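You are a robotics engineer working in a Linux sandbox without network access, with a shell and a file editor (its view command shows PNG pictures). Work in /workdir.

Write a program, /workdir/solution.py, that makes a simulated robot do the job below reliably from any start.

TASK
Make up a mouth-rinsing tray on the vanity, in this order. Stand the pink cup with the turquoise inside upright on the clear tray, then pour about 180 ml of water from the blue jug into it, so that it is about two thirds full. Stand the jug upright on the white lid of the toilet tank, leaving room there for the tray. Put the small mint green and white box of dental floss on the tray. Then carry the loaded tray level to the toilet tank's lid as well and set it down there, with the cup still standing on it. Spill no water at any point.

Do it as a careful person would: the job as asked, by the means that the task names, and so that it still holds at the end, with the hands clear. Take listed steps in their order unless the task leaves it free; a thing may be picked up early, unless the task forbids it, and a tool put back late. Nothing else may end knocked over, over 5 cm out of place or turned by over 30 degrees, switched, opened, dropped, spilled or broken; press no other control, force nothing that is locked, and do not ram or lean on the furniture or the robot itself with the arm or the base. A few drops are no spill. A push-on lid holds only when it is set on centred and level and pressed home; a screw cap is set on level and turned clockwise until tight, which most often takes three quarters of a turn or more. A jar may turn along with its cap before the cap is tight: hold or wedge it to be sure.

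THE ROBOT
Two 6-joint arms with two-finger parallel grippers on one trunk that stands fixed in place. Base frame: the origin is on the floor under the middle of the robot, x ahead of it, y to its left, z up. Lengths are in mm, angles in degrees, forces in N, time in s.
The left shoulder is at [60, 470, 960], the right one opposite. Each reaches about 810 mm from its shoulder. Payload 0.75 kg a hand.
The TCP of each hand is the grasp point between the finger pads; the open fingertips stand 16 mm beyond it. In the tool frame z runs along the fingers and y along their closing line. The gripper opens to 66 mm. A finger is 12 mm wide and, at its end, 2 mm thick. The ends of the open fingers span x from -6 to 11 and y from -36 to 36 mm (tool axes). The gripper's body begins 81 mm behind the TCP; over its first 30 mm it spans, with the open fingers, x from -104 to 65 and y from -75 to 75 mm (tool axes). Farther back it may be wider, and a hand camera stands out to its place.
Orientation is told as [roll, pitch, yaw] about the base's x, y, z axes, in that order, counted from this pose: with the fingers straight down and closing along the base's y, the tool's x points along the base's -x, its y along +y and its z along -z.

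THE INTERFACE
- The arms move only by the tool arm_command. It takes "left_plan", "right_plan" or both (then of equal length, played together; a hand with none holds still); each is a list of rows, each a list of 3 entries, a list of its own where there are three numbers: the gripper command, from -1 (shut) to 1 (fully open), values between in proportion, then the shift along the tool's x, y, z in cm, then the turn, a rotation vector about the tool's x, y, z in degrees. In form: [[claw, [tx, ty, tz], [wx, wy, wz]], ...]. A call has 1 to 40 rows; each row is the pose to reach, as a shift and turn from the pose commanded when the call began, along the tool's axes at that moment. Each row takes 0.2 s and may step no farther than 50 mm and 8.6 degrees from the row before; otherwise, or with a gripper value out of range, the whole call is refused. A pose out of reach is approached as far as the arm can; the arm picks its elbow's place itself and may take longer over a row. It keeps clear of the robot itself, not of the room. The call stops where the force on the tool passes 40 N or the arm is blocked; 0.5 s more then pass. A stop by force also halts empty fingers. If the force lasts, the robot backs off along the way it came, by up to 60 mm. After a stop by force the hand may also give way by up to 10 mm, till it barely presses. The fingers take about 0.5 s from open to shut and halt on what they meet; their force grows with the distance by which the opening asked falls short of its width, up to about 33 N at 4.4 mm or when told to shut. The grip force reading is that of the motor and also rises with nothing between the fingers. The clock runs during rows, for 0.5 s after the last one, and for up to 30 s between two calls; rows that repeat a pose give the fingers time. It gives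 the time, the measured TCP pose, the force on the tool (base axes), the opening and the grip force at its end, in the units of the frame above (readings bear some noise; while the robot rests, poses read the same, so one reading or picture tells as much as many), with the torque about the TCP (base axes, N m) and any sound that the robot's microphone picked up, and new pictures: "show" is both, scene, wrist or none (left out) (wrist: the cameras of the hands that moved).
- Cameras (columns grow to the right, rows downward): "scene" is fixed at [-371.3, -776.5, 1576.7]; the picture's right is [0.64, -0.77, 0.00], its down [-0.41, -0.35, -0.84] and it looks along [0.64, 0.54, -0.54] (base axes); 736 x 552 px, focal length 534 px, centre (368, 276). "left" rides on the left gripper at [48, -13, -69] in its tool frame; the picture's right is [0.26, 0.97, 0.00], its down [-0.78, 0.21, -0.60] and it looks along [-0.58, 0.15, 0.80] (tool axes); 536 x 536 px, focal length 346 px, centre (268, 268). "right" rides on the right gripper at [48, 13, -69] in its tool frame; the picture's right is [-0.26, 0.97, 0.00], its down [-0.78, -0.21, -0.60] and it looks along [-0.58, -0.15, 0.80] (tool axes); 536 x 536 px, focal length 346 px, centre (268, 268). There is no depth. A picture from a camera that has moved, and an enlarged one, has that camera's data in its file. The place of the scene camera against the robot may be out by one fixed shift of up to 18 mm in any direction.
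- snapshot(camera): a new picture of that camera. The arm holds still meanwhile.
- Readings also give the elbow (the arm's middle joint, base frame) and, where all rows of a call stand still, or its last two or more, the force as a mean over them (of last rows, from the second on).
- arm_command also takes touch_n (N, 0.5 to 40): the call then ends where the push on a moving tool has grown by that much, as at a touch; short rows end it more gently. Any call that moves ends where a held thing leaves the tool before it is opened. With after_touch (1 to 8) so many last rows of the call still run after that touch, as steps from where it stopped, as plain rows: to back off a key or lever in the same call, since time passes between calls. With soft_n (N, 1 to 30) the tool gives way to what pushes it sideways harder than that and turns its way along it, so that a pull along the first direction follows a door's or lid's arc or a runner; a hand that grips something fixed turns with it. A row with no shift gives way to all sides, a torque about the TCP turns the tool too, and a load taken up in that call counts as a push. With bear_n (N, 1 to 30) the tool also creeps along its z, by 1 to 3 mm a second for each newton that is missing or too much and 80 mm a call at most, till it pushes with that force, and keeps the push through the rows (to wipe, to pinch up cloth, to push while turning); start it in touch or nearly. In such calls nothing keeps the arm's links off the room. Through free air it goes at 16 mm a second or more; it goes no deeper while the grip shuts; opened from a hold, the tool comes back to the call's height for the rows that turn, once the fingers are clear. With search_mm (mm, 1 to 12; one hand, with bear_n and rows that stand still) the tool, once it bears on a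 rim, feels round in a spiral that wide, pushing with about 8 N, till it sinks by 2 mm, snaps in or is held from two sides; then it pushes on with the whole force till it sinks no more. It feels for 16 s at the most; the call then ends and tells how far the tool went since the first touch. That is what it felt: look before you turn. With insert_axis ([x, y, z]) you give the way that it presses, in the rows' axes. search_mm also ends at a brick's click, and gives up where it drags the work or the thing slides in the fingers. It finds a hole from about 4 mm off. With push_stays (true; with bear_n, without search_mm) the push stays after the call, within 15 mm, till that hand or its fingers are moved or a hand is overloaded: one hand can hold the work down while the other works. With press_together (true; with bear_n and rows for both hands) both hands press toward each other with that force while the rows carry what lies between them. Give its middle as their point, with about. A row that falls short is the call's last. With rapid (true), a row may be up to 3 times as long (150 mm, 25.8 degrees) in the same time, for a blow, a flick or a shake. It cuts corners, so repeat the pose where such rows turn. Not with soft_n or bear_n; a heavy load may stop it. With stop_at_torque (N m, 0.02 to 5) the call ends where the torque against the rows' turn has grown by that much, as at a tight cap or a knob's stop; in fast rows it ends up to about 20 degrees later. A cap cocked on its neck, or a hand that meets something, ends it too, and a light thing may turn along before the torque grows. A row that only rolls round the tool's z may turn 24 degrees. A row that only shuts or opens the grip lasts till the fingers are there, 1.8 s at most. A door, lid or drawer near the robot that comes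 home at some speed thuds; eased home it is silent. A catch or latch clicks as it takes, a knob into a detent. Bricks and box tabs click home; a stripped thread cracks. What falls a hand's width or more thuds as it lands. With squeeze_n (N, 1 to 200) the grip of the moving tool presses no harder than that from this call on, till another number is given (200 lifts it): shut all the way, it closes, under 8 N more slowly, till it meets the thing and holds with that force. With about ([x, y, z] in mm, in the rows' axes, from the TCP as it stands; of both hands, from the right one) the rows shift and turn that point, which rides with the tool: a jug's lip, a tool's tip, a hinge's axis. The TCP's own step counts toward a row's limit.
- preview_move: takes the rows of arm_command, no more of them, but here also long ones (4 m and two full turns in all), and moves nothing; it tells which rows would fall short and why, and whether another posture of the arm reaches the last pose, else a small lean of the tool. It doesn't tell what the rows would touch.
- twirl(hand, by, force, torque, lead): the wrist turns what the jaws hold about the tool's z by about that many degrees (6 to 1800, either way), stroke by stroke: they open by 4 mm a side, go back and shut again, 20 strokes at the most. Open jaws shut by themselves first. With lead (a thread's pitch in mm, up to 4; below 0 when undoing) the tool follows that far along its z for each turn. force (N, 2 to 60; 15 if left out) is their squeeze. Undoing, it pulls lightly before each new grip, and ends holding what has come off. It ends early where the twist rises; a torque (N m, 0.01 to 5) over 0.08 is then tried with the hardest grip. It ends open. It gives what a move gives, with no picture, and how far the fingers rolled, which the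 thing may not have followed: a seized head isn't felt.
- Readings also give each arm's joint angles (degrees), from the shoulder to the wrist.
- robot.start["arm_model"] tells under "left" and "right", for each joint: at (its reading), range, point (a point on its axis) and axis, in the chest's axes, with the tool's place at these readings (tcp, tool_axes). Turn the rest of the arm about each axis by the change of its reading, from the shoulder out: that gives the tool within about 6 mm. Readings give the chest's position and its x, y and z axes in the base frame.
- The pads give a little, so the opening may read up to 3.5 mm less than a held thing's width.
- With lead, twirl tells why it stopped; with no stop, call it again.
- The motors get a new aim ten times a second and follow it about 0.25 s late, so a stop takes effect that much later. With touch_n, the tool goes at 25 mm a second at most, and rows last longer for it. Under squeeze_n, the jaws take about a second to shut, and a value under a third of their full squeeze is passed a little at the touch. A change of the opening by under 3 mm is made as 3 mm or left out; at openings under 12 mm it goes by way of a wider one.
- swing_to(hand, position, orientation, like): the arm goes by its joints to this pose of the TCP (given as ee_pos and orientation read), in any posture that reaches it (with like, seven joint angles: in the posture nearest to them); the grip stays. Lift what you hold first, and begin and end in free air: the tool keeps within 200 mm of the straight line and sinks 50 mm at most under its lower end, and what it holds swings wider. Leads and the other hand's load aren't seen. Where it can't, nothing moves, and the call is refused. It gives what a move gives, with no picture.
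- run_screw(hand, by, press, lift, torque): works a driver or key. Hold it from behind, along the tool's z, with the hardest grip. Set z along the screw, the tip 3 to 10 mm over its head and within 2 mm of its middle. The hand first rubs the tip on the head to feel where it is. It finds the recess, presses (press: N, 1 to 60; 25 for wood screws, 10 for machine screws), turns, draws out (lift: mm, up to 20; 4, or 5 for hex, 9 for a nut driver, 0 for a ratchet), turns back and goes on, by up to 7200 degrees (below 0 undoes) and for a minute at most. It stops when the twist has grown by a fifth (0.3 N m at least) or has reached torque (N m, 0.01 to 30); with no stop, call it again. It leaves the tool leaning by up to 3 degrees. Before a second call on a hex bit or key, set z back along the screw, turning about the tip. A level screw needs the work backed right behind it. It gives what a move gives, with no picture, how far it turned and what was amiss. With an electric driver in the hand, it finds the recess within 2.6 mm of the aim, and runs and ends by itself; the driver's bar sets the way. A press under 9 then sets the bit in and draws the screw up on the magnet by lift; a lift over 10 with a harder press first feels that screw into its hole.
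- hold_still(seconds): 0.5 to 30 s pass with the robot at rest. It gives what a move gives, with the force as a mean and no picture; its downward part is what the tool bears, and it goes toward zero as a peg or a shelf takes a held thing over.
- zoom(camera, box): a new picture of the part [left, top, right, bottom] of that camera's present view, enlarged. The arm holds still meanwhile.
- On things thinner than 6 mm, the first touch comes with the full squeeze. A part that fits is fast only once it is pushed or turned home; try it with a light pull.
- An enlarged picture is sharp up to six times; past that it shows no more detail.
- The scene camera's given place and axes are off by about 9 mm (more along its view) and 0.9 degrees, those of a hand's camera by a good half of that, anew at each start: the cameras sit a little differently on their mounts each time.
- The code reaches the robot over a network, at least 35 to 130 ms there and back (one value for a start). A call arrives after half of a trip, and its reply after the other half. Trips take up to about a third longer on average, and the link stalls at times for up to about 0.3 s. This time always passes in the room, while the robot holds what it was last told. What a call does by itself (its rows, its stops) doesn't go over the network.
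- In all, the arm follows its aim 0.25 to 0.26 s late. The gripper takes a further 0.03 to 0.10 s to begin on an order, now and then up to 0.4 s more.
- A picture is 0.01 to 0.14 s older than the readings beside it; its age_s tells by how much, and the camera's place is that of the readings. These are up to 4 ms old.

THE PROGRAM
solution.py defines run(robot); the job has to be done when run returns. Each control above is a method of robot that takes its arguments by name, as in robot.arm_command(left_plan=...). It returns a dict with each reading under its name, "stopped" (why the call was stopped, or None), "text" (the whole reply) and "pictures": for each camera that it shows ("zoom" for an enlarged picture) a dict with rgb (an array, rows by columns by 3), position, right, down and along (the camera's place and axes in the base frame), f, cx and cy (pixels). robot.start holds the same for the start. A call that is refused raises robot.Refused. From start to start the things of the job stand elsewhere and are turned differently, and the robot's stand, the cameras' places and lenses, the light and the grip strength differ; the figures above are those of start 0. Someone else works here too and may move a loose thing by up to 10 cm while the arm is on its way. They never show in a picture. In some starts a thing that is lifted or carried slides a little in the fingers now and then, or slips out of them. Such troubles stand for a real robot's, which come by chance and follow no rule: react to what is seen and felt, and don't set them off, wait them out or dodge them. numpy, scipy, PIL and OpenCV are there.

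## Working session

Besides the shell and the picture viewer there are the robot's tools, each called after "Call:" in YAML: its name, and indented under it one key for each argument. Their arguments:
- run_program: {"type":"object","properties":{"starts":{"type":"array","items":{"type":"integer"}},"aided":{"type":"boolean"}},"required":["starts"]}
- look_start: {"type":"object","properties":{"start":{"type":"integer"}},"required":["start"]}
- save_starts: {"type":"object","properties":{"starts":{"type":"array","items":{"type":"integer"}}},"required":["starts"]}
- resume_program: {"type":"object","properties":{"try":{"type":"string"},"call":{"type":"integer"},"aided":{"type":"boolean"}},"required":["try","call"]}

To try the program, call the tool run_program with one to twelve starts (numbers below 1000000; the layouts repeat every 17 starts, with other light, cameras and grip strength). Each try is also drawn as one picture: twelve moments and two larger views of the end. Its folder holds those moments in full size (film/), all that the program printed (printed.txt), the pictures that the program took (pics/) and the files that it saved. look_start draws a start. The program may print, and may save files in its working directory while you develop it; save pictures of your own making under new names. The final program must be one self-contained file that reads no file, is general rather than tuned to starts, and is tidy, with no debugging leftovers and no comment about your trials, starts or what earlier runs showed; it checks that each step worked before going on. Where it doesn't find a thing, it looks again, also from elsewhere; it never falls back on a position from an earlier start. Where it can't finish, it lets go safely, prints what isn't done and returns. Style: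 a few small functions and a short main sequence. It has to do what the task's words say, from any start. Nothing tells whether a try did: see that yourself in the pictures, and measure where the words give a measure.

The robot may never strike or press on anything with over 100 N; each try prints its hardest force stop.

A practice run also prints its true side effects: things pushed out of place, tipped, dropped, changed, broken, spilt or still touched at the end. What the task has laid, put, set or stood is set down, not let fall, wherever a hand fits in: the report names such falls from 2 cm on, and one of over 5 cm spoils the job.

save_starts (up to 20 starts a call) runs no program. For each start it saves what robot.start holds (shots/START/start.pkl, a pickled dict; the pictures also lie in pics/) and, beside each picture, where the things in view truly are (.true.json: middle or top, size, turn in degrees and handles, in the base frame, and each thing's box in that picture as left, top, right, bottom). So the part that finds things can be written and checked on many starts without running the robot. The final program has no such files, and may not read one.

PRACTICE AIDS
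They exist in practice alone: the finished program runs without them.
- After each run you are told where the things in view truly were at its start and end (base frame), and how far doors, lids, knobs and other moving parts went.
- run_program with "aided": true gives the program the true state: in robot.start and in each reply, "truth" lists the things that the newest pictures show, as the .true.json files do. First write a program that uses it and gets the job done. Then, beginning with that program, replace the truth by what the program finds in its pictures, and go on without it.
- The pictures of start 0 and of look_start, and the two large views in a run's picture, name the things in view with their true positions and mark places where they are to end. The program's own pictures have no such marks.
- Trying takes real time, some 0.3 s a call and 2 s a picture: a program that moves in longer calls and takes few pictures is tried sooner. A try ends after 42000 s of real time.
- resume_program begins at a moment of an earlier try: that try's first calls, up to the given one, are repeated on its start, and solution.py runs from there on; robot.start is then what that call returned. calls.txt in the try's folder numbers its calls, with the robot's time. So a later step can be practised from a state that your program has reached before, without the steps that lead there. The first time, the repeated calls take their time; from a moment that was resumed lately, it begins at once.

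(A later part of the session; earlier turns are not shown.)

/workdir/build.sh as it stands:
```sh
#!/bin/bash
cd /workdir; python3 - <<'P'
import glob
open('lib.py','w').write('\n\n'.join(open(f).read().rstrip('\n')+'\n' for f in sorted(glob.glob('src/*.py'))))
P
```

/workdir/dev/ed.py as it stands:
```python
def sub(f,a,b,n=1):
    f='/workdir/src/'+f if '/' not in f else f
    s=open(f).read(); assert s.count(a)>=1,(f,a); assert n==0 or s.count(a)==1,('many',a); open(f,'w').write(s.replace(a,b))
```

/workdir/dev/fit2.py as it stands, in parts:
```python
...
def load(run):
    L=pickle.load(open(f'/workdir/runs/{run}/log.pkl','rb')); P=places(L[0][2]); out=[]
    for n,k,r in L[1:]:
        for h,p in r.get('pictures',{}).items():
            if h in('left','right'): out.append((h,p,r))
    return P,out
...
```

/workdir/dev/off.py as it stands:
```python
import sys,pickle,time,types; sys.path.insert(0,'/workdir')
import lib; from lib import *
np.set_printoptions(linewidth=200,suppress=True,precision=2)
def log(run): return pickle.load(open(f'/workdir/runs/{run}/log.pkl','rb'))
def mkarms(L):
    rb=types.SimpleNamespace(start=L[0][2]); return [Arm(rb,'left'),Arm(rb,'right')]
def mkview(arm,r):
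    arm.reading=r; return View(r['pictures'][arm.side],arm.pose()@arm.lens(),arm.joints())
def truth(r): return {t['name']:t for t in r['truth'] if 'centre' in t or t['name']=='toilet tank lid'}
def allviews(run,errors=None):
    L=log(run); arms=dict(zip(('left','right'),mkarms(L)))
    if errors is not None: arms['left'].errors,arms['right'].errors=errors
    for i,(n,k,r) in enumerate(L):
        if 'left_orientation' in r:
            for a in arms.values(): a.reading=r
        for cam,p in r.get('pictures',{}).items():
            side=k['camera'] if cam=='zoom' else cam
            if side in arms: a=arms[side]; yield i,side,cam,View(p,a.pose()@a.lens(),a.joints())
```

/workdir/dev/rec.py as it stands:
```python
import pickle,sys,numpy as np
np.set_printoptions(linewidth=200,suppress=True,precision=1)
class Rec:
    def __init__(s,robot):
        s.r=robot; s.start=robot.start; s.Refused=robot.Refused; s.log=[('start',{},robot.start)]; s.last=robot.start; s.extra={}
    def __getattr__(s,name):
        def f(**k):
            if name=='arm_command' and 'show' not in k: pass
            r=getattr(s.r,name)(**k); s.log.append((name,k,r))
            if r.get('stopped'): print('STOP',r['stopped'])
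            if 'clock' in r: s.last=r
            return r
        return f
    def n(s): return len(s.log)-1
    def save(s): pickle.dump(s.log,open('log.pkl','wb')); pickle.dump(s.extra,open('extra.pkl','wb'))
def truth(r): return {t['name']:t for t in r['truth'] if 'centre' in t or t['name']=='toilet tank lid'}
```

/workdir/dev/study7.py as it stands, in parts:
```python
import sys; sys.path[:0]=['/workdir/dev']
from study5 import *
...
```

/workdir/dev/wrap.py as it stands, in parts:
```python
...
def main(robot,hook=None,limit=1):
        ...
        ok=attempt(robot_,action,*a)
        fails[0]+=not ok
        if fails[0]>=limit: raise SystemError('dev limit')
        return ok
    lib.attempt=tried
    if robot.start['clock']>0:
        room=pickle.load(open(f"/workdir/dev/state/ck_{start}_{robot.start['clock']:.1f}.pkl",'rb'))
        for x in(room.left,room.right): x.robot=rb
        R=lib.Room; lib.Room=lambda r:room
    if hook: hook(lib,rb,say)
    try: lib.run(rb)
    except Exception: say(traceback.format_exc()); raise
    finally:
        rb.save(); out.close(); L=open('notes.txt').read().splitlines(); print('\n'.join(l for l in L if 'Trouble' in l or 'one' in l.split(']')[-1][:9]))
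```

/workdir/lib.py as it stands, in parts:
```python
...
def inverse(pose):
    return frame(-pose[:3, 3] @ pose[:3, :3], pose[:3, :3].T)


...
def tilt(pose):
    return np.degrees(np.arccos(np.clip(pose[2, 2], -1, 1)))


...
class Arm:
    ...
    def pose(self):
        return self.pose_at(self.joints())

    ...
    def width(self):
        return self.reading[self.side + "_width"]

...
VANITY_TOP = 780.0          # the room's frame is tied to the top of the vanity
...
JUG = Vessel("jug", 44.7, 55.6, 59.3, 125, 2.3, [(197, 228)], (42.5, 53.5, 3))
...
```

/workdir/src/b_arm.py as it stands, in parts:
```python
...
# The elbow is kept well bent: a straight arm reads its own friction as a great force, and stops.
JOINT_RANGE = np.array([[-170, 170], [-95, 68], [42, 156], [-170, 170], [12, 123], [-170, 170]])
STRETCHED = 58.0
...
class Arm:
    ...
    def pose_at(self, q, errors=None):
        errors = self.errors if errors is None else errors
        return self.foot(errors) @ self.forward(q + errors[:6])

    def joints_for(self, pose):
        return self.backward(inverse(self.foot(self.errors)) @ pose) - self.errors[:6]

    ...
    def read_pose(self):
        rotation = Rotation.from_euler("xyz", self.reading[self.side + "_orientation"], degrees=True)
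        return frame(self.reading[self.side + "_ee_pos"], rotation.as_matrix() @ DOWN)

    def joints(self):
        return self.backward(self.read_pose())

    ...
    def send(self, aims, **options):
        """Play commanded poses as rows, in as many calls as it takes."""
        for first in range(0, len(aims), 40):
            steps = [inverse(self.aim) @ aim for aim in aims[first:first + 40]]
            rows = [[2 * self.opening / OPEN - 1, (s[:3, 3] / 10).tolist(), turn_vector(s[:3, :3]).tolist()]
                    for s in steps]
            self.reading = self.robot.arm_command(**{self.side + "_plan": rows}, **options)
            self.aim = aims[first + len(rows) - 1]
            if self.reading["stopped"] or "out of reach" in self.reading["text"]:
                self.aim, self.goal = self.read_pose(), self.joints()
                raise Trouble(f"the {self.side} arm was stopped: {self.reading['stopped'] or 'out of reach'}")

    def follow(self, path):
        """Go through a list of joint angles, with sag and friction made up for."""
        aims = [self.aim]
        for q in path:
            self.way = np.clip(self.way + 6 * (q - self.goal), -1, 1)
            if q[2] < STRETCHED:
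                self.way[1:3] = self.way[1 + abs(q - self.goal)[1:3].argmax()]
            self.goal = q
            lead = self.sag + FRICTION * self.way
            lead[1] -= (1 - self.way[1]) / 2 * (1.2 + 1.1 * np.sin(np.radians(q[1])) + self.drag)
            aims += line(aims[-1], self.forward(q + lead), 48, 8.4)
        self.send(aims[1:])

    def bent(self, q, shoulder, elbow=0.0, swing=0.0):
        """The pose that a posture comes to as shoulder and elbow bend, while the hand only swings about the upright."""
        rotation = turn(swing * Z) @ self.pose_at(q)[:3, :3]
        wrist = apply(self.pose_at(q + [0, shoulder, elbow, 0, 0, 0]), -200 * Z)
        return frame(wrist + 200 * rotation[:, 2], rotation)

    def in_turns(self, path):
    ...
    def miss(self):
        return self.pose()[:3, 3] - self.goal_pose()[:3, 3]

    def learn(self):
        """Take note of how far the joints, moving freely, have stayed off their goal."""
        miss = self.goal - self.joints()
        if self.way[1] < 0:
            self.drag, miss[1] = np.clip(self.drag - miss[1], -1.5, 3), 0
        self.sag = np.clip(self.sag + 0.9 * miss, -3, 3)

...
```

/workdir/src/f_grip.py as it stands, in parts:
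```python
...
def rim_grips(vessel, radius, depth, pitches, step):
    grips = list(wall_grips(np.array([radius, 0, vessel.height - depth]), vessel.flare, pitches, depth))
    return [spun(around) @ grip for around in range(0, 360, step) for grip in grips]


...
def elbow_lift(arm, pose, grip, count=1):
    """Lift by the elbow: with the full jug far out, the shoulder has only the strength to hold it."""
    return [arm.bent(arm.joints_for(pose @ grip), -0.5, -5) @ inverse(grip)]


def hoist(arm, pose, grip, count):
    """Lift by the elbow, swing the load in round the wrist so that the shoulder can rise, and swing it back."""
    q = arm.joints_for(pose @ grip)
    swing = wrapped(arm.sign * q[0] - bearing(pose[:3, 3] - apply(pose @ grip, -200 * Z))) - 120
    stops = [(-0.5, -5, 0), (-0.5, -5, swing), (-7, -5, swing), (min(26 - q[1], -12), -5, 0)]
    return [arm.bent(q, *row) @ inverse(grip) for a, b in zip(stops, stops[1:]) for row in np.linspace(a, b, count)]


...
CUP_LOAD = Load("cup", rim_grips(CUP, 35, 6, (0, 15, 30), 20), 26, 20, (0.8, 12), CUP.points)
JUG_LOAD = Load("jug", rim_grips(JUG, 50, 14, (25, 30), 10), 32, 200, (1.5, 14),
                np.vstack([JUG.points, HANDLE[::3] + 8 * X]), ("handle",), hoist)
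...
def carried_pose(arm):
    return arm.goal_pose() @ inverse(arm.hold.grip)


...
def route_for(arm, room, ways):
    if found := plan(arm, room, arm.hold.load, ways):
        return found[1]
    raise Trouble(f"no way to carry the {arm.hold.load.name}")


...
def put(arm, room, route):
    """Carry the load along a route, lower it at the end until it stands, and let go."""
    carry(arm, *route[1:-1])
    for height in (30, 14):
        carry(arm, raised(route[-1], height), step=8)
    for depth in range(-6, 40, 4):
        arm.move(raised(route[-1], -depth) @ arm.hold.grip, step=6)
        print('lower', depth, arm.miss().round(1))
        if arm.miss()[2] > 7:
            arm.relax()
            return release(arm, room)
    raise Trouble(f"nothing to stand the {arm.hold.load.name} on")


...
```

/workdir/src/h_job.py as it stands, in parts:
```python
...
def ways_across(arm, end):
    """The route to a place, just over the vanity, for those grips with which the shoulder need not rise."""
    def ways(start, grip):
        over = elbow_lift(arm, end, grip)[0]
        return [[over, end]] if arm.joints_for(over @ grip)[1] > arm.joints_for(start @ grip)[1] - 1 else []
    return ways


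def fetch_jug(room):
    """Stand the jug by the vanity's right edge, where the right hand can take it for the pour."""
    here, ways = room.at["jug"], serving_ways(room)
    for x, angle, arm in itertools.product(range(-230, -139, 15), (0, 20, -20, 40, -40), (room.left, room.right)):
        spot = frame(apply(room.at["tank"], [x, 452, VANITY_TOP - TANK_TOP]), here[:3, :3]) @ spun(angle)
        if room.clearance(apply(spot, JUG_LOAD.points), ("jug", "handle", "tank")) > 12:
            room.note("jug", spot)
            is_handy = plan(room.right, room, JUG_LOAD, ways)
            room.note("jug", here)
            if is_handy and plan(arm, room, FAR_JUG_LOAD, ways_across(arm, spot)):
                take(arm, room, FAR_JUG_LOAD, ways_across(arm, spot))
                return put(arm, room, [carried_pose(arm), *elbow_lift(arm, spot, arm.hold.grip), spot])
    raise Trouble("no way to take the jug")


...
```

```bash
cd /workdir/dev && cp -r ../src old/src_ctx4 && python3 - <<'P'
from off import *
L=log('021_start15'); print(L[124][2]['text'][:900]); print(L[124][2]['stopped'])
P
python3 - <<'P'
import sys; sys.path.insert(0,'/workdir/dev')
from ed import sub
sub('f_grip.py','''    return [arm.bent(arm.joints_for(pose @ grip), -0.5, -5) @ inverse(grip)]''','''    return [arm.bent(arm.joints_for(pose @ grip), 0, -5) @ inverse(grip)]''')
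sub('f_grip.py','''    """Lift by the elbow, swing the load in round the wrist so that the shoulder can rise, and swing it back."""''',
'''    """Lift by the elbow, swing the load in round the wrist so that the shoulder can rise, and swing it back.

    The elbow goes on rising, so that its friction keeps in step with the shoulder's.
    """''')
sub('f_grip.py','''[(-0.5, -5, 0), (-0.5, -5, swing), (-7, -5, swing), (min(26 - q[1], -12), -5, 0)]''','''[(0, -5, 0), (0, -6.5, swing), (-7, -7.5, swing), (min(26 - q[1], -12), -9, 0)]''')
sub('f_grip.py','''rim_grips(JUG, 50, 14, (25, 30), 10)''','''rim_grips(JUG, 50, 14, (25, 30, 35), 10)''')
sub('b_arm.py','''np.clip(self.drag - miss[1], -1.5, 3), 0''','''np.clip(self.drag - miss[1], -1.5, 3 * (self.goal[2] > STRETCHED)), 0''')
sub('b_arm.py','''[42, 156]''','''[40, 156]''')
sub('h_job.py','''        over = elbow_lift(arm, end, grip)[0]
        return [[over, end]] if arm.joints_for(over @ grip)[1] > arm.joints_for(start @ grip)[1] - 1 else []
''','''        first, last = arm.joints_for(np.array([start, *elbow_lift(arm, end, grip)]) @ grip)
        route = [arm.pose_at(q) @ inverse(grip) for q in np.linspace(first, last, 12)[1:]]
        return [[*route, end]] if last[1] > first[1] else []
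''')
sub('h_job.py','''[x, 452, VANITY_TOP''','''[x, 442, VANITY_TOP''')
sub('h_job.py','''                return put(arm, room, [carried_pose(arm), *elbow_lift(arm, spot, arm.hold.grip), spot])''','''                return put(arm, room, route_for(arm, room, ways_across(arm, spot)))''')
sub('f_grip.py','''for height in (30, 14):''','''for height in (24, 13):''')
P
cd .. && ./build.sh && cd dev && time python3 study7.py
```

```text
clock: 370.2
left_ee_pos: [291.7, 436.3, 1080.9]
left_orientation: [2.5, 0.0, -0.9]
left_ft_force: [-0.6, -0.6, -1.0]
left_torque: [-0.01, -0.26, 0.01]
left_width: 65.6
left_grip_force: 0.1
left_joint angles: [10.4, -23.3, 0.0, 109.2, -2.5, 94.6, 9.3]
left_elbow: [-3.0, 481.0, 1259.0]
right_ee_pos: [565.2, -50.1, 909.0]
right_orientation: [-2.2, 29.2, -169.8]
right_ft_force: [6.0, 5.5, 1.5]
right_torque: [-0.5, 0.23, -0.14]
right_width: 4.8
right_grip_force: 33.8
right_joint angles: [43.9, 51.0, 0.0, 42.7, -15.8, 61.1, -142.3]
right_elbow: [255.2, -281.9, 1103.2]
right joints allow a turn about the tool's z of: [310.0, -30.0]
chest position: [0.1, -0.1, 960.0]
chest axes: [[1.0, 0.0, -0.0001], [0.0, 1.0, 0.0], [0.0001, 0.0, 1.0]]
stops so far: 1, the hardest at 40 N
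stopped in row 5 (right hand): the force on the tool passed its limit at 40 N (the readings are from after the stop); the c
stopped in row 5 (right hand): the force on the tool passed its limit at 40 N (the readings are from after the stop); the commanded pose is now the measured one
0 | right p35 at154 c18 q[40.84 67.34] S 11.1 11.2 10.0 10.0 10.0 8.7 8.9 8.7 8.9 9.1 9.4 | stow p35 c20 t0 q[42.32 77.08] t5
1 | right p35 at133 c16 q[42.18 64.85] S 11.2 11.3 10.2 9.9 9.9 9.6 9.7 9.2 8.9 9.0 9.1 | stow p35 c20 t0 q[40.73 80.16] t5
2 | right p25 at153 c15 q[40.54 64.42] S 11.0 11.1 10.1 9.7 9.7 9.3 9.4 8.7 8.3 8.3 8.5 | stow p25 c17 t0 q[40.94 75.96] t6
3 | right p35 at133 c15 q[42.18 64.85] S 11.2 11.3 10.2 9.9 9.9 7.9 8.1 7.9 8.0 8.3 8.6 | stow p35 c15 t0 q[42.32 77.08] t6
4 | right p35 at139 c11 q[44.72 60.11] S 11.5 11.6 10.4 9.9 9.8 10.7 10.8 10.2 9.8 9.9 10.0 | stow p35 c17 t0 q[40.52 80.57] t8
5 | right p35 at133 c16 q[42.18 64.85] S 11.2 11.3 10.2 9.9 9.9 9.6 9.7 9.2 8.9 9.0 9.1 | stow p35 c20 t0 q[40.73 80.16] t5
6 | right p35 at133 c16 q[42.18 64.85] S 11.2 11.3 10.2 9.9 9.9 9.6 9.7 9.2 8.9 9.0 9.1 | stow p35 c20 t0 q[40.73 80.16] t4
7 | right p35 at-77 c4 q[46.71 56.37] S 11.7 11.7 10.3 9.8 9.8 8.7 8.7 9.1 9.8 10.4 11.0 | stow p35 c19 t0 q[45.32 71.24] t5
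8 | right p25 at149 c20 q[37.22 70.46] S 10.6 10.7 9.8 9.7 9.7 9.1 9.2 9.0 9.1 9.4 9.7 | stow p25 c17 t0 q[41.1  75.66] t6
9 | right p35 at133 c16 q[42.18 64.85] S 11.2 11.3 10.2 9.9 9.9 9.6 9.7 9.2 8.9 9.0 9.1 | stow p35 c20 t0 q[40.73 80.16] t4
10 | right p25 at153 c17 q[39.83 65.72] S 10.9 11.0 10.1 9.8 9.8 9.4 9.5 8.9 8.6 8.7 8.9 | stow p25 c17 t0 q[41.1  75.66] t5
11 | right p35 at-77 c4 q[46.71 56.37] S 11.7 11.7 10.3 9.8 9.8 8.7 8.7 9.1 9.8 10.4 11.0 | stow p35 c19 t0 q[45.32 71.24] t7
12 | FETCH left p30 at99 c5 q[48.97 50.26] S 11.7 11.8 11.7 11.7 11.7 11.6 11.6 11.6 11.6 11.5 11.5 11.5 11.4 11.4 | to [496.  -1.] hb -160 | right p30 at154 c14 q[40.47 66.15] S 11.0 11.1 10.1 9.9 9.9 9.8 9.9 9.7 9.8 10.0 10.2 | stow p30 c7 t0 q[46.58 66.81] t10
13 | right p35 at-77 c4 q[46.59 56.6 ] S 11.7 11.8 10.3 9.8 9.8 8.6 8.6 9.0 9.6 10.0 10.5 | stow p35 c19 t0 q[47.04 67.88] t4
14 | FETCH left p25 at-177 c14 q[37.04 70.78] S 10.6 10.7 10.8 10.8 10.8 10.9 10.9 10.9 10.9 11.0 11.0 11.0 11.1 11.0 | to [491.  -1.] hb 94 | right p25 at170 c14 q[41.03 63.53] S 11.0 11.1 10.2 9.7 9.7 10.3 10.3 10.1 10.1 10.3 10.5 | stow p25 c19 t0 q[40.15 77.46] t14
15 | FETCH left p35 at-161 c14 q[39.43 69.92] S 11.0 11.1 11.1 11.2 11.2 11.3 11.3 11.4 11.4 11.5 11.5 11.6 11.6 11.5 | to [541.  -1.] hb -94 | right p35 at159 c10 q[45.19 59.23] S 11.5 11.6 10.4 9.9 9.8 10.2 10.3 10.2 10.4 10.6 10.9 | stow p35 c14 t0 q[45.27 71.32] t9
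16 | right p35 at-77 c4 q[46.71 56.37] S 11.7 11.7 10.3 9.8 9.8 8.7 8.7 9.1 9.8 10.4 11.0 | stow p35 c19 t0 q[45.32 71.24] t5
real	0m56.903s
user	1m23.902s
sys	0m1.083s
```

```bash
cd /workdir/dev && python3 - <<'P'
import sys; sys.path.insert(0,'/workdir/dev')
from ed import sub
sub('b_arm.py','''                self.aim, self.goal = self.read_pose(), self.joints()
                raise''','''                self.aim, self.goal, self.drag = self.read_pose(), self.joints(), 0.0
                raise''')
sub('b_arm.py','''    def follow(self, path):''','''    def follow(self, path, retries=2):''')
sub('b_arm.py','''        self.send(aims[1:])
''','''        try:
            self.send(aims[1:])
        except Trouble as trouble:
            if not (retries and self.goal[2] < STRETCHED and "force" in str(trouble)):
                raise
            print('phantom stop', self.goal.round())
            self.follow(path[cdist(path, [self.goal]).argmin():], retries - 1)
''')
P
cd .. && ./build.sh; cat solution.py; grep STEP runs/021_start7/notes.txt
```

```text
import sys; sys.path[:0]=['/workdir/dev']
import wrap
def run(robot): wrap.main(robot,limit=3)
[0 0s] STEP get_bearings real 0s
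[30 82s] STEP look_around real 128s
[50 157s] STEP stand_cup real 231s
[79 234s] STEP fill_cup real 373s
[114 336s] STEP stow_jug real 850s
[134 389s] STEP add_floss real 1015s
[165 472s] STEP carry_tray real 1144s
[207 593s] STEP let_go real 1426s
[207 593s] STEP park real 1426s
[207 593s] STEP let_go real 1426s
[207 593s] STEP park real 1426s
```

Call:
resume_program:
  try: "021_start15"
  call: 80
  aided: true

```text
start 15: the program crashed; ended at 233 s after 0 calls; force stops 0; side effects: none; picture: runs/022_start15/film.png
truly, at the start (base frame, mm): rinsing cup middle [359.0, 142.0, 825.0], turned -86.0 degrees; clear tray top [380.0, 30.0, 783.0], turned 0.0 degrees; bath jug middle [567.0, 46.0, 843.0], turned -94.0 degrees; toilet tank lid top [726.0, -443.0, 720.0], turned -90.0 degrees; dental floss box middle [293.0, 311.0, 798.0], turned 27.0 degrees; clear tray middle [380.0, 30.0, 794.0], turned 0.0 degrees; floss box lid middle [293.0, 311.0, 822.0], turned to -0.0 degrees (shut 0.0, open 140.0)
truly, at the end (base frame, mm): rinsing cup middle [415.0, 33.0, 829.0], turned -67.0 degrees; clear tray top [380.0, 30.0, 783.0], turned 0.0 degrees; bath jug middle [567.0, 46.0, 843.0], turned -94.0 degrees; toilet tank lid top [726.0, -443.0, 720.0], turned -90.0 degrees; dental floss box middle [293.0, 311.0, 798.0], turned 27.0 degrees; clear tray middle [380.0, 30.0, 794.0], turned 0.0 degrees; floss box lid middle [293.0, 311.0, 822.0], turned to -0.0 degrees (shut 0.0, open 140.0); nail remover bottle cap middle [706.0, 31.0, 906.0], turned -90.0 degrees; face wash tube middle [713.0, 92.0, 869.0], turned -98.0 degrees; nail remover bottle middle [706.0, 31.0, 847.0], turned -90.0 degrees; serum bottle cap middle [737.0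, 28.0, 947.0], turned -90.0 degrees; tea tree oil bottle cap middle [720.0, -14.0, 924.0], turned -90.0 degrees; serum bottle middle [737.0, 28.0, 870.0], turned -90.0 degrees; tea tree oil bottle middle [720.0, -14.0, 856.0], turned -90.0 degrees; argan oil bottle cap middle [716.0, -58.0, 941.0], turned -90.0 degrees; soap dispenser pump middle [769.0, 208.0, 925.0], slid to -0.0 (shut 0.0, open 14.0)
truly, parts that move: floss box lid turns from 0 (shut) to 140 (open) degrees: -0 at the start, -0 to -0 on the way, -0 at the end; body mist can button slides from 0 (shut) to 3 (open) mm: -0 at the start, -0 to -0 on the way, -0 at the end; basin stopper slides from 0 (shut) to 10 (open) mm: 0 at the start, 0 to 0 on the way, 0 at the end; soap dispenser pump slides from 0 (shut) to 14 (open) mm: -0 at the start, -0 to -0 on the way, -0 at the end; basin cold tap turns from 0 (shut) to 80 (open) degrees: 0 at the start, 0 to 0 on the way, 0 at the end; pop-up drain rod slides from 0 (shut) to 30 (open) mm: -0 at the start, -0 to -0 on the way, -0 at the end; basin hot tap turns from 0 (shut) to 80 (open) degrees: 0 at the start, 0 to 0 on the way, 0 at the end
Traceback (most recent call last):
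  File "solution.py", line 3, in run
    def run(robot): wrap.main(robot,limit=3)
                    ~~~~~~~~~^^^^^^^^^^^^^^^
  File "/workdir/dev/wrap.py", line 41, in main
    room=pickle.load(open(f"/workdir/dev/state/ck_{start}_{robot.start['clock']:.1f}.pkl",'rb'))
                     ~~~~^^^^^^^^^^^^^^^^^^^^^^^^^^^^^^^^^^^^^^^^^^^^^^^^^^^^^^^^^^^^^^^^^^^^^^
FileNotFoundError: [Errno 2] No such file or directory: '/workdir/dev/state/ck_15_233.0.pkl'
```

```bash
cd /workdir/dev && ls state | grep -E 'ck_(15|12)_'; python3 - <<'P'
import sys; sys.path.insert(0,'/workdir/dev')
from ed import sub
sub('/workdir/dev/wrap.py','''room=pickle.load(open(f"/workdir/dev/state/ck_{start}_{robot.start['clock']:.1f}.pkl",'rb'))''','''room=pickle.load(open(min(glob.glob(f"/workdir/dev/state/ck_{start}_*.pkl"),key=lambda f:abs(float(f.split('_')[-1][:-4])-robot.start['clock'])),'rb'))''')
P
```

```text
ck_12_0.0.pkl
ck_12_165.4.pkl
ck_12_167.4.pkl
ck_12_169.3.pkl
ck_12_243.9.pkl
ck_12_245.4.pkl
ck_12_249.2.pkl
ck_12_294.6.pkl
ck_12_295.8.pkl
ck_12_313.4.pkl
ck_12_314.8.pkl
ck_12_365.4.pkl
ck_12_454.9.pkl
ck_12_530.0.pkl
ck_12_88.0.pkl
ck_12_90.4.pkl
ck_12_90.8.pkl
ck_15_0.0.pkl
ck_15_151.5.pkl
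ck_15_153.8.pkl
ck_15_230.7.pkl
ck_15_232.9.pkl
ck_15_235.3.pkl
ck_15_295.7.pkl
ck_15_297.0.pkl
ck_15_300.2.pkl
ck_15_301.5.pkl
ck_15_316.5.pkl
ck_15_370.2.pkl
ck_15_371.4.pkl
ck_15_75.3.pkl
ck_15_82.3.pkl
ck_15_82.5.pkl
```

Call:
resume_program:
  try: "021_start15"
  call: 80
  aided: true

```text
start 15: the program crashed; ended at 233 s after 0 calls; force stops 0; side effects: none; picture: runs/023_start15/film.png
truly, at the start (base frame, mm): rinsing cup middle [359.0, 142.0, 825.0], turned -86.0 degrees; clear tray top [380.0, 30.0, 783.0], turned 0.0 degrees; bath jug middle [567.0, 46.0, 843.0], turned -94.0 degrees; toilet tank lid top [726.0, -443.0, 720.0], turned -90.0 degrees; dental floss box middle [293.0, 311.0, 798.0], turned 27.0 degrees; clear tray middle [380.0, 30.0, 794.0], turned 0.0 degrees; floss box lid middle [293.0, 311.0, 822.0], turned to -0.0 degrees (shut 0.0, open 140.0)
truly, at the end (base frame, mm): rinsing cup middle [415.0, 33.0, 829.0], turned -67.0 degrees; clear tray top [380.0, 30.0, 783.0], turned 0.0 degrees; bath jug middle [567.0, 46.0, 843.0], turned -94.0 degrees; toilet tank lid top [726.0, -443.0, 720.0], turned -90.0 degrees; dental floss box middle [293.0, 311.0, 798.0], turned 27.0 degrees; clear tray middle [380.0, 30.0, 794.0], turned 0.0 degrees; floss box lid middle [293.0, 311.0, 822.0], turned to -0.0 degrees (shut 0.0, open 140.0); nail remover bottle cap middle [706.0, 31.0, 906.0], turned -90.0 degrees; face wash tube middle [713.0, 92.0, 869.0], turned -98.0 degrees; nail remover bottle middle [706.0, 31.0, 847.0], turned -90.0 degrees; serum bottle cap middle [737.0, 28.0, 947.0], turned -90.0 degrees; tea tree oil bottle cap middle [720.0, -14.0, 924.0], turned -90.0 degrees; serum bottle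 middle [737.0, 28.0, 870.0], turned -90.0 degrees; tea tree oil bottle middle [720.0, -14.0, 856.0], turned -90.0 degrees; argan oil bottle cap middle [716.0, -58.0, 941.0], turned -90.0 degrees; soap dispenser pump middle [769.0, 208.0, 925.0], slid to -0.0 (shut 0.0, open 14.0)
truly, parts that move: floss box lid turns from 0 (shut) to 140 (open) degrees: -0 at the start, -0 to -0 on the way, -0 at the end; soap dispenser pump slides from 0 (shut) to 14 (open) mm: -0 at the start, -0 to -0 on the way, -0 at the end

Traceback (most recent call last):
  File "solution.py", line 3, in run
    def run(robot): wrap.main(robot,limit=3)
                    ~~~~~~~~~^^^^^^^^^^^^^^^
  File "/workdir/dev/wrap.py", line 45, in main
    try: lib.run(rb)
         ~~~~~~~^^^^
  File "/workdir/runs/023_start15/lib.py", line 1431, in run
    in_order = attempt(robot, undone(room)[0][0] if in_order else recover, room)
  File "/workdir/dev/wrap.py", line 31, in tried
    pickle.dump(room,open(f"/workdir/dev/state/ck_{start}_{rb.last['clock']:.1f}.pkl",'wb'))
    ~~~~~~~~~~~^^^^^^^^^^^^^^^^^^^^^^^^^^^^^^^^^^^^^^^^^^^^^^^^^^^^^^^^^^^^^^^^^^^^^^^^^^^^^
_pickle.PicklingError: Can't pickle <class 'lib.Room'>: it's not the same object as lib.Room
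```

```bash
cd /workdir/dev && python3 - <<'P'
import sys; sys.path.insert(0,'/workdir/dev')
from ed import sub
sub('/workdir/dev/wrap.py','''lib.Room=lambda r:room''','''lib.Room=lambda r:(setattr(lib,'Room',R),room)[1]''')
P
ls -la state/ck_15_23*; find state -size 0 -delete; find state -newer ../build.sh -mmin -30 -name 'ck_15_233.0*' -delete
```

```text
-rw-r--r-- 1 agent agent 11226 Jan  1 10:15 state/ck_15_230.7.pkl
-rw-r--r-- 1 agent agent 11228 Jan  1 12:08 state/ck_15_232.9.pkl
-rw-r--r-- 1 agent agent     0 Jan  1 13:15 state/ck_15_233.0.pkl
-rw-r--r-- 1 agent agent 11226 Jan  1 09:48 state/ck_15_235.3.pkl
```

Call:
resume_program:
  try: "021_start15"
  call: 80
  aided: true

```text
start 15: the program crashed; ended at 682 s after 139 calls; force stops 0; side effects: pink cup tipped; picture: runs/024_start15/film.png
truly, at the start (base frame, mm): rinsing cup middle [359.0, 142.0, 825.0], turned -86.0 degrees; clear tray top [380.0, 30.0, 783.0], turned 0.0 degrees; bath jug middle [567.0, 46.0, 843.0], turned -94.0 degrees; toilet tank lid top [726.0, -443.0, 720.0], turned -90.0 degrees; dental floss box middle [293.0, 311.0, 798.0], turned 27.0 degrees; clear tray middle [380.0, 30.0, 794.0], turned 0.0 degrees; floss box lid middle [293.0, 311.0, 822.0], turned to -0.0 degrees (shut 0.0, open 140.0)
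truly, at the end (base frame, mm): rinsing cup middle [315.0, 20.0, 816.0], turned 30.0 degrees; clear tray top [376.0, 26.0, 783.0], turned 3.0 degrees; bath jug middle [563.0, -18.0, 843.0], turned -80.0 degrees; toilet tank lid top [726.0, -443.0, 720.0], turned -90.0 degrees; dental floss box middle [293.0, 311.0, 798.0], turned 27.0 degrees; clear tray middle [376.0, 26.0, 794.0], turned 3.0 degrees; floss box lid middle [293.0, 311.0, 822.0], turned to -0.0 degrees (shut 0.0, open 140.0); nail remover bottle cap middle [706.0, 31.0, 906.0], turned -90.0 degrees; face wash tube middle [713.0, 92.0, 869.0], turned -98.0 degrees; nail remover bottle middle [706.0, 31.0, 847.0], turned -90.0 degrees; face wash tube flip lid middle [713.0, 92.0, 787.0], turned to -0.0 degrees (shut 0.0, open 150.0); tea tree oil bottle cap middle [720.0, -14.0, 924.0], turned -90.0 degrees; basin stopper middle [525.0, 390.0, 660.0], slid to 0.0 (shut 0.0, open 10.0); serum bottle cap middle [737.0, 28.0, 947.0], turned -90.0 degrees; serum bottle middle [737.0, 28.0, 870.0], turned -90.0 degrees; tea tree oil bottle middle [720.0, -14.0, 856.0], turned -90.0 degrees
truly, parts that move: floss box lid turns from 0 (shut) to 140 (open) degrees: -0 at the start, -0 to -0 on the way, -0 at the end; soap dispenser pump slides from 0 (shut) to 14 (open) mm: -0 at the start, -0 to -0 on the way, -0 at the end; body mist can button slides from 0 (shut) to 3 (open) mm: -0 at the start, -0 to -0 on the way, -0 at the end; basin stopper slides from 0 (shut) to 10 (open) mm: 0 at the start, 0 to 0 on the way, 0 at the end; basin cold tap turns from 0 (shut) to 80 (open) degrees: 0 at the start, 0 to 0 on the way, 0 at the end; right tip-out tray turns from 0 (shut) to 42 (open) degrees: -0 at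 the start, -0 to -0 on the way, -0 at the end; face wash tube flip lid turns from 0 (shut) to 150 (open) degrees: -0 at the start, -0 to -0 on the way, -0 at the end; flush lever turns from 0 (shut) to 35 (open) degrees: -0 at the start, -0 to -0 on the way, -0 at the end
[50 403s] Trouble: the cup is not where it was seen
[99 555s] Trouble: the cup is not to be seen
[139 682s] Trouble: the cup is not to be seen
Traceback (most recent call last):
  File "solution.py", line 3, in run
    def run(robot): wrap.main(robot,limit=3)
                    ~~~~~~~~~^^^^^^^^^^^^^^^
  File "/workdir/dev/wrap.py", line 45, in main
    try: lib.run(rb)
         ~~~~~~~^^^^
  File "/workdir/runs/024_start15/lib.py", line 1431, in run
    in_order = attempt(robot, undone(room)[0][0] if in_order else recover, room)
  File "/workdir/dev/wrap.py", line 37, in tried
    if fails[0]>=limit: raise SystemError('dev limit')
                        ^^^^^^^^^^^^^^^^^^^^^^^^^^^^^^
SystemError: dev limit
```

```bash
cd /workdir && grep -v 'note jug \[5[47]' runs/024_start15/notes.txt | head -40 | cut -c1-190; cd dev; python3 t_tau.py 024_start15:left:12:26 024_start15:right:36:50
```

```text
[0 233s] STEP fill_cup real 0s
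[8 268s] level jug 59.75 0.15 0.026
[8 268s] level jug 59.75 0.15 0.036
[8 268s] level jug 58.5 0.15 0.008
[12 285s] approach jug 35.32865620299896 [-0.4  0.2  0. ]
[16 293s] width 4.8
[21 304s] lower -6 [ 0.5 -2.4  4.1]
[22 305s] lower -2 [ 0.9 -2.5  6.7]
[23 306s] lower 2 [ 1.2 -2.8 11. ]
[27 313s] STEP fill_cup real 209s
[35 340s] note jug [556.6 -12.2 780. ] -96 err [ 5.1 -2.1  0. ] yaw 1 tilt 0
[35 340s] level jug 58.75 0.15 0.024
[35 340s] level jug 60.0 0.15 0.048
[35 340s] level jug 58.5 0.149 0.013
[38 352s] approach jug 35.328656202998985 [ 0.4 -0.7  0. ]
[42 361s] width 5.6
[50 403s] Trouble: the cup is not where it was seen
[50 403s] STEP recover real 771s
[54 418s] lower -6 [ 1.3  3.9 22.9]
[99 555s] Trouble: the cup is not to be seen
[99 555s] STEP recover real 1158s
[139 682s] Trouble: the cup is not to be seen
[139 682s] Traceback (most recent call last):
  File "/workdir/dev/wrap.py", line 45, in main
    try: lib.run(rb)
         ~~~~~~~^^^^
  File "/workdir/runs/024_start15/lib.py", line 1431, in run
    in_order = attempt(robot, undone(room)[0][0] if in_order else recover, room)
  File "/workdir/dev/wrap.py", line 37, in tried
    if fails[0]>=limit: raise SystemError('dev limit')
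                        ^^^^^^^^^^^^^^^^^^^^^^^^^^^^^^
SystemError: dev limit

024_start15
13 q [29.2 76.1 47.3] lag [-1.5  0.8 -0. ] tau [0.  3.4 2.4] G 7.41 sum 7.4 wrist 488 |F| 14 
14 q [36.6 70.9 44.9] lag [-1.2  0.4  0.6] tau [1.1 5.6 4. ] G 7.93 sum 9.0 wrist 513 |F| 21 
15 q [40.  68.8 43.3] lag [-1.6  0.9  0.3] tau [0.8 5.3 3.8] G 8.15 sum 8.9 wrist 523 |F| 21 
16 q [40.3 68.1 43.6] lag [-1.2  0.2  0.6] tau [0.9 4.9 3.3] G 8.18 sum 9.1 wrist 524 |F| 21 
17 q [40.8 63.6 48.2] lag [-0.7  0.8  0.4] tau [4.  7.5 4.5] G 8.27 sum 12.3 wrist 532 |F| 25 
18 q [46.  52.5 50.4] lag [-0.9  0.4  0.4] tau [-0.9 -0.1  0.4] G 8.70 sum 7.8 wrist 554 |F| 2 
19 q [45.8 55.6 48.6] lag [ 0.   1.  -0.1] tau [ 0.4 -3.  -2.5] G 8.64 sum 9.0 wrist 551 |F| 18 
20 q [45.9 55.4 48.5] lag [0.4 0.2 0.9] tau [2.2 0.9 0.2] G 8.65 sum 10.8 wrist 551 |F| 4 
21 q [45.9 56.1 46.8] lag [ 0.4 -0.5  1. ] tau [-0.7 -2.7 -1.8] G 8.65 sum 8.0 wrist 551 |F| 13 
22 q [46.  56.3 46.5] lag [ 0.3 -0.6  1.2] tau [-0.4 -2.2 -1.4] G 8.66 sum 8.2 wrist 551 |F| 11 
23 q [45.9 56.6 46. ] lag [-0.1 -0.7  1.3] tau [-0.7 -0.9 -0.2] G 8.65 sum 7.9 wrist 550 |F| 4 
24 q [45.9 56.6 46.1] lag [0.  0.4 0.1] tau [2.9 3.4 1.7] G 8.65 sum 11.6 wrist 550 |F| 10 
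25 q [45.9 56.4 46.4] lag [0.1 0.2 0.4] tau [2.9 3.6 1.8] G 8.65 sum 11.5 wrist 550 |F| 11 
26 q [34.1 66.8 47.8] lag [ 1.1 -0.3 -0.1] tau [ 0.3 -5.5 -4.5] G 7.88 sum 8.2 wrist 512 |F| 26 
024_start15
36 q [34.3 64.6 51.5] lag [-0.4 -0.7  0.4] tau [-3.8 -3.4 -1.1] G 7.90 sum 4.1 wrist 515 |F| 8 
37 q [34.6 66.7 49.1] lag [-0.5 -0.6  0.3] tau [-3.7 -3.5 -1.2] G 7.90 sum 4.2 wrist 514 |F| 9 
39 q [34.8 66.9 49. ] lag [-0.3 -0.4  0.2] tau [-1.   0.5  0.8] G 7.91 sum 6.9 wrist 514 |F| 5 
40 q [42.4 61.4 47.5] lag [-0.4  0.4  0.5] tau [1.2 6.1 4.7] G 8.39 sum 9.6 wrist 538 |F| 26 
41 q [46.9 56.1 47.4] lag [-0.2 -0.8  0.9] tau [-2.  -0.3  0.7] G 8.68 sum 6.7 wrist 552 |F| 6 
42 q [47.  56.  47.3] lag [-0.1 -0.9  0.9] tau [-3.1 -1.3  0.2] G 8.69 sum 5.6 wrist 553 |F| 6 
43 q [47.  52.2 51.6] lag [1.7 0.6 0.3] tau [4.3 2.6 0.7] G 8.73 sum 13.0 wrist 557 |F| 7 
44 q [47.  49.8 80.9] lag [2.2 0.  0. ] tau [ 3.6  0.2 -2.2] G 8.43 sum 12.0 wrist 558 |F| 12 
45 q [32.4 47.9 68.9] lag [ 3.2 -0.1  0.5] tau [ 2.  -3.6 -4.5] G 7.75 sum 9.7 wrist 507 |F| 28 
46 q [27.2 47.5 75.8] lag [ 3.  -0.   0.7] tau [7.4 4.5 0.6] G 7.25 sum 14.7 wrist 480 |F| 13 
47 q [39.7 59.4 47. ] lag [ 0.  -0.6  0.8] tau [-3.9 -3.4 -1.2] G 8.32 sum 4.4 wrist 534 |F| 9 
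48 q [39.7 59.8 46.4] lag [-0.1 -0.4  0.4] tau [-4.7 -5.1 -2.2] G 8.32 sum 3.6 wrist 534 |F| 14 
```

View /workdir/runs/024_start15/film.png

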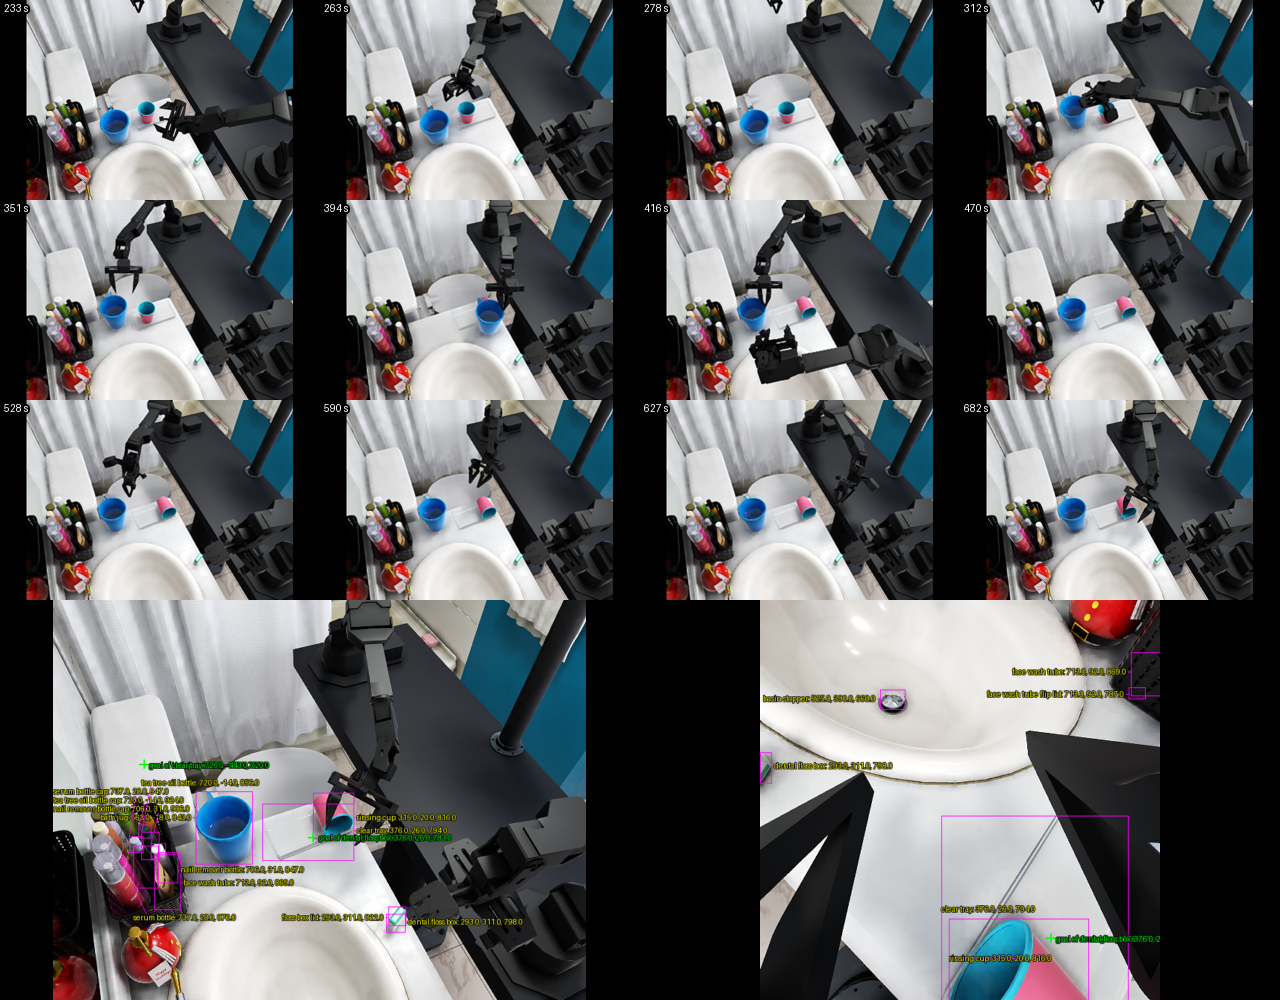

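```bash
cd /workdir/dev && ls ../runs/024_start15/film | head -20; python3 - <<'P'
from off import *
L=log('024_start15'); 
import pickle,glob
room=pickle.load(open('/workdir/dev/state/ck_15_232.9.pkl','rb')); a=room.right
for i in range(38,56):
    n,k,r=L[i]
    if 'right_orientation' in r: a.reading=r
    T=truth(r) if 'truth' in r else {}
    P=a.pose()
    print(i,n,[x for x in k if 'plan' in x],r.get('clock'),'tcp',P[:3,3].round(),'z',P[:3,2].round(2),'w',a.width(),{x[:9]:(np.round(T[x]['centre']).tolist(),T[x].get('tilt'),T[x]['yaw']) for x in T if x in('bath jug','rinsing cup')})
P
```

```text
00_233s.png
01_263s.png
02_278s.png
03_312s.png
04_351s.png
05_394s.png
06_416s.png
07_470s.png
08_528s.png
09_590s.png
10_627s.png
11_682s.png
38 snapshot [] None tcp [ 300. -430. 1080.] z [ 0.    0.01 -1.  ] w 66.0 {'rinsing c': ([415.0, 33.0, 829.0], 0, -67.0), 'bath jug': ([549.0, -31.0, 843.0], 0, -97.0)}
39 arm_command ['right_plan'] 354.4 tcp [494. -28. 951.] z [ 0.23  0.54 -0.81] w 32.0 {'rinsing c': ([415.0, 33.0, 829.0], 0, -67.0), 'bath jug': ([549.0, -31.0, 843.0], 0, -97.0)}
40 arm_command ['right_plan'] 356.6 tcp [504.  -8. 908.] z [ 0.22  0.53 -0.82] w 32.0 {'rinsing c': ([415.0, 33.0, 829.0], 0, -67.0), 'bath jug': ([549.0, -31.0, 843.0], 0, -97.0)}
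41 arm_command ['right_plan'] 359.1 tcp [512.   7. 893.] z [ 0.23  0.53 -0.82] w 32.0 {'rinsing c': ([415.0, 33.0, 829.0], 0, -67.0), 'bath jug': ([549.0, -31.0, 843.0], 0, -97.0)}
42 arm_command ['right_plan'] 361.3 tcp [512.   8. 892.] z [ 0.23  0.53 -0.82] w 5.6 {'rinsing c': ([415.0, 33.0, 829.0], 0, -67.0), 'bath jug': ([554.0, -28.0, 843.0], 0, -93.0)}
43 arm_command ['right_plan'] 363.7 tcp [513.  10. 910.] z [ 0.22  0.52 -0.82] w 5.6 {'rinsing c': ([415.0, 33.0, 829.0], 0, -67.0), 'bath jug': ([555.0, -28.0, 861.0], 1, -93.0)}
44 arm_command ['right_plan'] 372.4 tcp [ 559. -164.  923.] z [ 0.45 -0.35 -0.82] w 2.4 {'rinsing c': ([415.0, 33.0, 829.0], 0, -67.0), 'bath jug': ([510.0, -205.0, 845.0], 4, 174.0)}
45 arm_command ['right_plan'] 381.1 tcp [ 538.  -86. 1070.] z [ 0.52  0.22 -0.82] w 2.6 {'rinsing c': ([415.0, 33.0, 829.0], 0, -67.0), 'bath jug': ([549.0, -144.0, 992.0], 4, -125.0)}
46 arm_command ['right_plan'] 385.7 tcp [ 457.  -45. 1115.] z [ 0.22  0.51 -0.83] w 2.6 {'rinsing c': ([415.0, 33.0, 829.0], 0, -67.0), 'bath jug': ([504.0, -77.0, 1037.0], 4, -81.0)}
47 arm_command ['right_plan'] 394.4 tcp [296. 133. 946.] z [ 0.25  0.53 -0.81] w 2.4 {'rinsing c': ([311.0, 25.0, 825.0], 68, 57.0), 'bath jug': ([346.0, 102.0, 871.0], 1, -81.0)}
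48 arm_command ['right_plan'] 395.2 tcp [296. 134. 944.] z [ 0.25  0.53 -0.81] w 2.4 {'rinsing c': ([311.0, 25.0, 825.0], 68, 57.0), 'bath jug': ([347.0, 102.0, 870.0], 1, -81.0)}
49 arm_command ['left_plan'] 402.6 tcp [295. 134. 943.] z [ 0.25  0.53 -0.81] w 2.4 {'rinsing c': ([311.0, 25.0, 825.0], 68, 57.0), 'bath jug': ([346.0, 102.0, 870.0], 1, -81.0)}
50 snapshot [] None tcp [295. 134. 943.] z [ 0.25  0.53 -0.81] w 2.4 {'rinsing c': ([311.0, 25.0, 825.0], 68, 57.0), 'bath jug': ([346.0, 102.0, 870.0], 1, -81.0)}
51 arm_command ['right_plan'] 410.7 tcp [513.   2. 992.] z [ 0.21  0.51 -0.83] w 3.2 {'rinsing c': ([315.0, 20.0, 816.0], 83, 30.0), 'bath jug': ([545.0, -27.0, 901.0], 16, -81.0)}
52 arm_command ['right_plan'] 415.0 tcp [513.  10. 925.] z [ 0.24  0.55 -0.8 ] w 2.4 {'rinsing c': ([315.0, 20.0, 816.0], 83, 30.0), 'bath jug': ([561.0, -19.0, 844.0], 3, -81.0)}
53 arm_command ['right_plan'] 416.4 tcp [512.  11. 920.] z [ 0.24  0.55 -0.8 ] w 2.4 {'rinsing c': ([315.0, 20.0, 816.0], 83, 30.0), 'bath jug': ([563.0, -19.0, 843.0], 0, -80.0)}
54 arm_command ['right_plan'] 417.9 tcp [512.  11. 920.] z [ 0.24  0.56 -0.8 ] w 2.4 {'rinsing c': ([315.0, 20.0, 816.0], 83, 30.0), 'bath jug': ([563.0, -19.0, 843.0], 0, -80.0)}
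55 arm_command ['right_plan'] 418.9 tcp [512.  11. 920.] z [ 0.24  0.56 -0.79] w 2.4 {'rinsing c': ([315.0, 20.0, 816.0], 83, 30.0), 'bath jug': ([563.0, -18.0, 843.0], 0, -80.0)}
```

```bash
cd /workdir/dev && cat > t_slip.py <<'P'
from off import *
np.set_printoptions(precision=0)
for run in sys.argv[1:]:
    L=log(run); arms=mkarms(L); out=[]; last=None
    for i,(n,k,r) in enumerate(L):
        if n!='arm_command': continue
        a=arms['right_plan' in k]; a.reading=r; T=truth(r) if 'truth' in r else {}
        if 'bath jug' not in T or a.width()>14: last=None if a.width()>14 and 'x' else last; continue
        j=T['bath jug']; c=np.array(j['centre']); P=a.pose()
        if np.linalg.norm(c-P[:3,3])>140: continue
        loc=(c-P[:3,3])@P[:3,:3]
        if j.get('tilt',0)<25 and (last is None or abs(a.width()-last[0])>0.3 or np.linalg.norm(loc-last[1])>4):
            out.append(f"{i}{a.side[0]} p{180-tilt(P):.0f} w{a.width()} f{r[a.side+'_grip_force']:.0f} {loc} t{j.get('tilt')}"); last=(a.width(),loc)
    print(run,' | '.join(out))
P
ls ../runs | tr '\n' ' '; echo; python3 t_slip.py 016_start2 018_start22 018_start20 021_start7 021_start13 021_start15 021_start12 024_start15 2>&1 | cut -c1-900
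```

```text
002_start1 003_start1 004_start1 004_start4 005_start15 005_start2 006_start15 006_start2 007_start15 007_start2 008_start2 009_start2 010_start2 011_start2 012_start2 013_start2 015_start2 016_start2 017_start12 017_start15 017_start20 017_start7 018_start12 018_start13 018_start15 018_start20 018_start22 018_start7 019_start12 020_start13 021_start12 021_start13 021_start15 021_start7 022_start15 023_start15 024_start15 
016_start2 96r p26 w4.3 f33 [-10. -63.  52.] t0 | 101r p26 w4.3 f33 [-10. -63.  52.] t1 | 118r p27 w3.6 f32 [ -6. -67.  49.] t1 | 121r p26 w3.6 f33 [ -4. -67.  52.] t1
018_start22 94r p32 w4.2 f33 [37. 52. 37.] t6 | 96r p31 w4.2 f33 [38. 57. 32.] t6 | 99r p31 w4.2 f32 [37. 58. 31.] t6 | 114r p31 w3.8 f33 [37. 57. 34.] t3 | 117r p30 w3.8 f34 [37. 58. 39.] t1
018_start20 98r p30 w4.9 f33 [41. 53. 34.] t2 | 103r p31 w5.2 f33 [41. 53. 34.] t2 | 117r p28 w4.2 f33 [34. 58. 34.] t0 | 120r p28 w4.2 f33 [34. 60. 34.] t1
021_start7 93r p31 w6.1 f30 [-45. -48.  33.] t0 | 94r p31 w5.8 f30 [-45. -43.  40.] t7 | 95r p30 w5.1 f30 [-42. -46.  44.] t5 | 101r p31 w4.8 f30 [-42. -47.  43.] t5 | 113r p27 w3.5 f30 [-35. -55.  38.] t1 | 116r p25 w3.5 f30 [-36. -57.  41.] t1
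021_start13 96r p32 w5.9 f32 [-40. -49.  38.] t1 | 97r p31 w5.6 f32 [-40. -47.  44.] t4 | 98r p32 w5.6 f32 [-41. -48.  49.] t3 | 99r p33 w5.2 f32 [-42. -49.  50.] t4 | 100r p32 w4.2 f32 [-40. -51.  49.] t5 | 101r p31 w3.2 f32 [-38. -52.  51.] t5 | 104r p32 w3.2 f32 [-38. -52.  50.] t5 | 119r p28 w2.9 f32 [-37. -55.  50.] t1 | 122r p26 w2.5 f32 [-33. -58.  56.] t3
021_start15 96l p32 w5.6 f34 [-30.  65.  43.] t0 | 122r p30 w5.6 f32 [-35. -35.  31.] t0 | 123r p28 w4.8 f33 [-31. -33.  41.] t8
021_start12 97l p30 w6.2 f32 [-43.  56.  26.] t1
024_start15 16l p33 w4.8 f33 [-16. -43.  49.] t0 | 42r p33 w5.6 f34 [ 46. -51.  27.] t0 | 44r p37 w2.4 f33 [ 65. -50.  59.] t4 | 45r p34 w2.6 f33 [ 57. -48.  59.] t4 | 46r p32 w2.6 f33 [ 53. -50.  57.] t4 | 51r p31 w3.2 f33 [ 60. -36.  66.] t16 | 52r p34 w2.4 f33 [ 58. -51.  59.] t3 | 53r p35 w2.4 f33 [ 56. -54.  55.] t0
```

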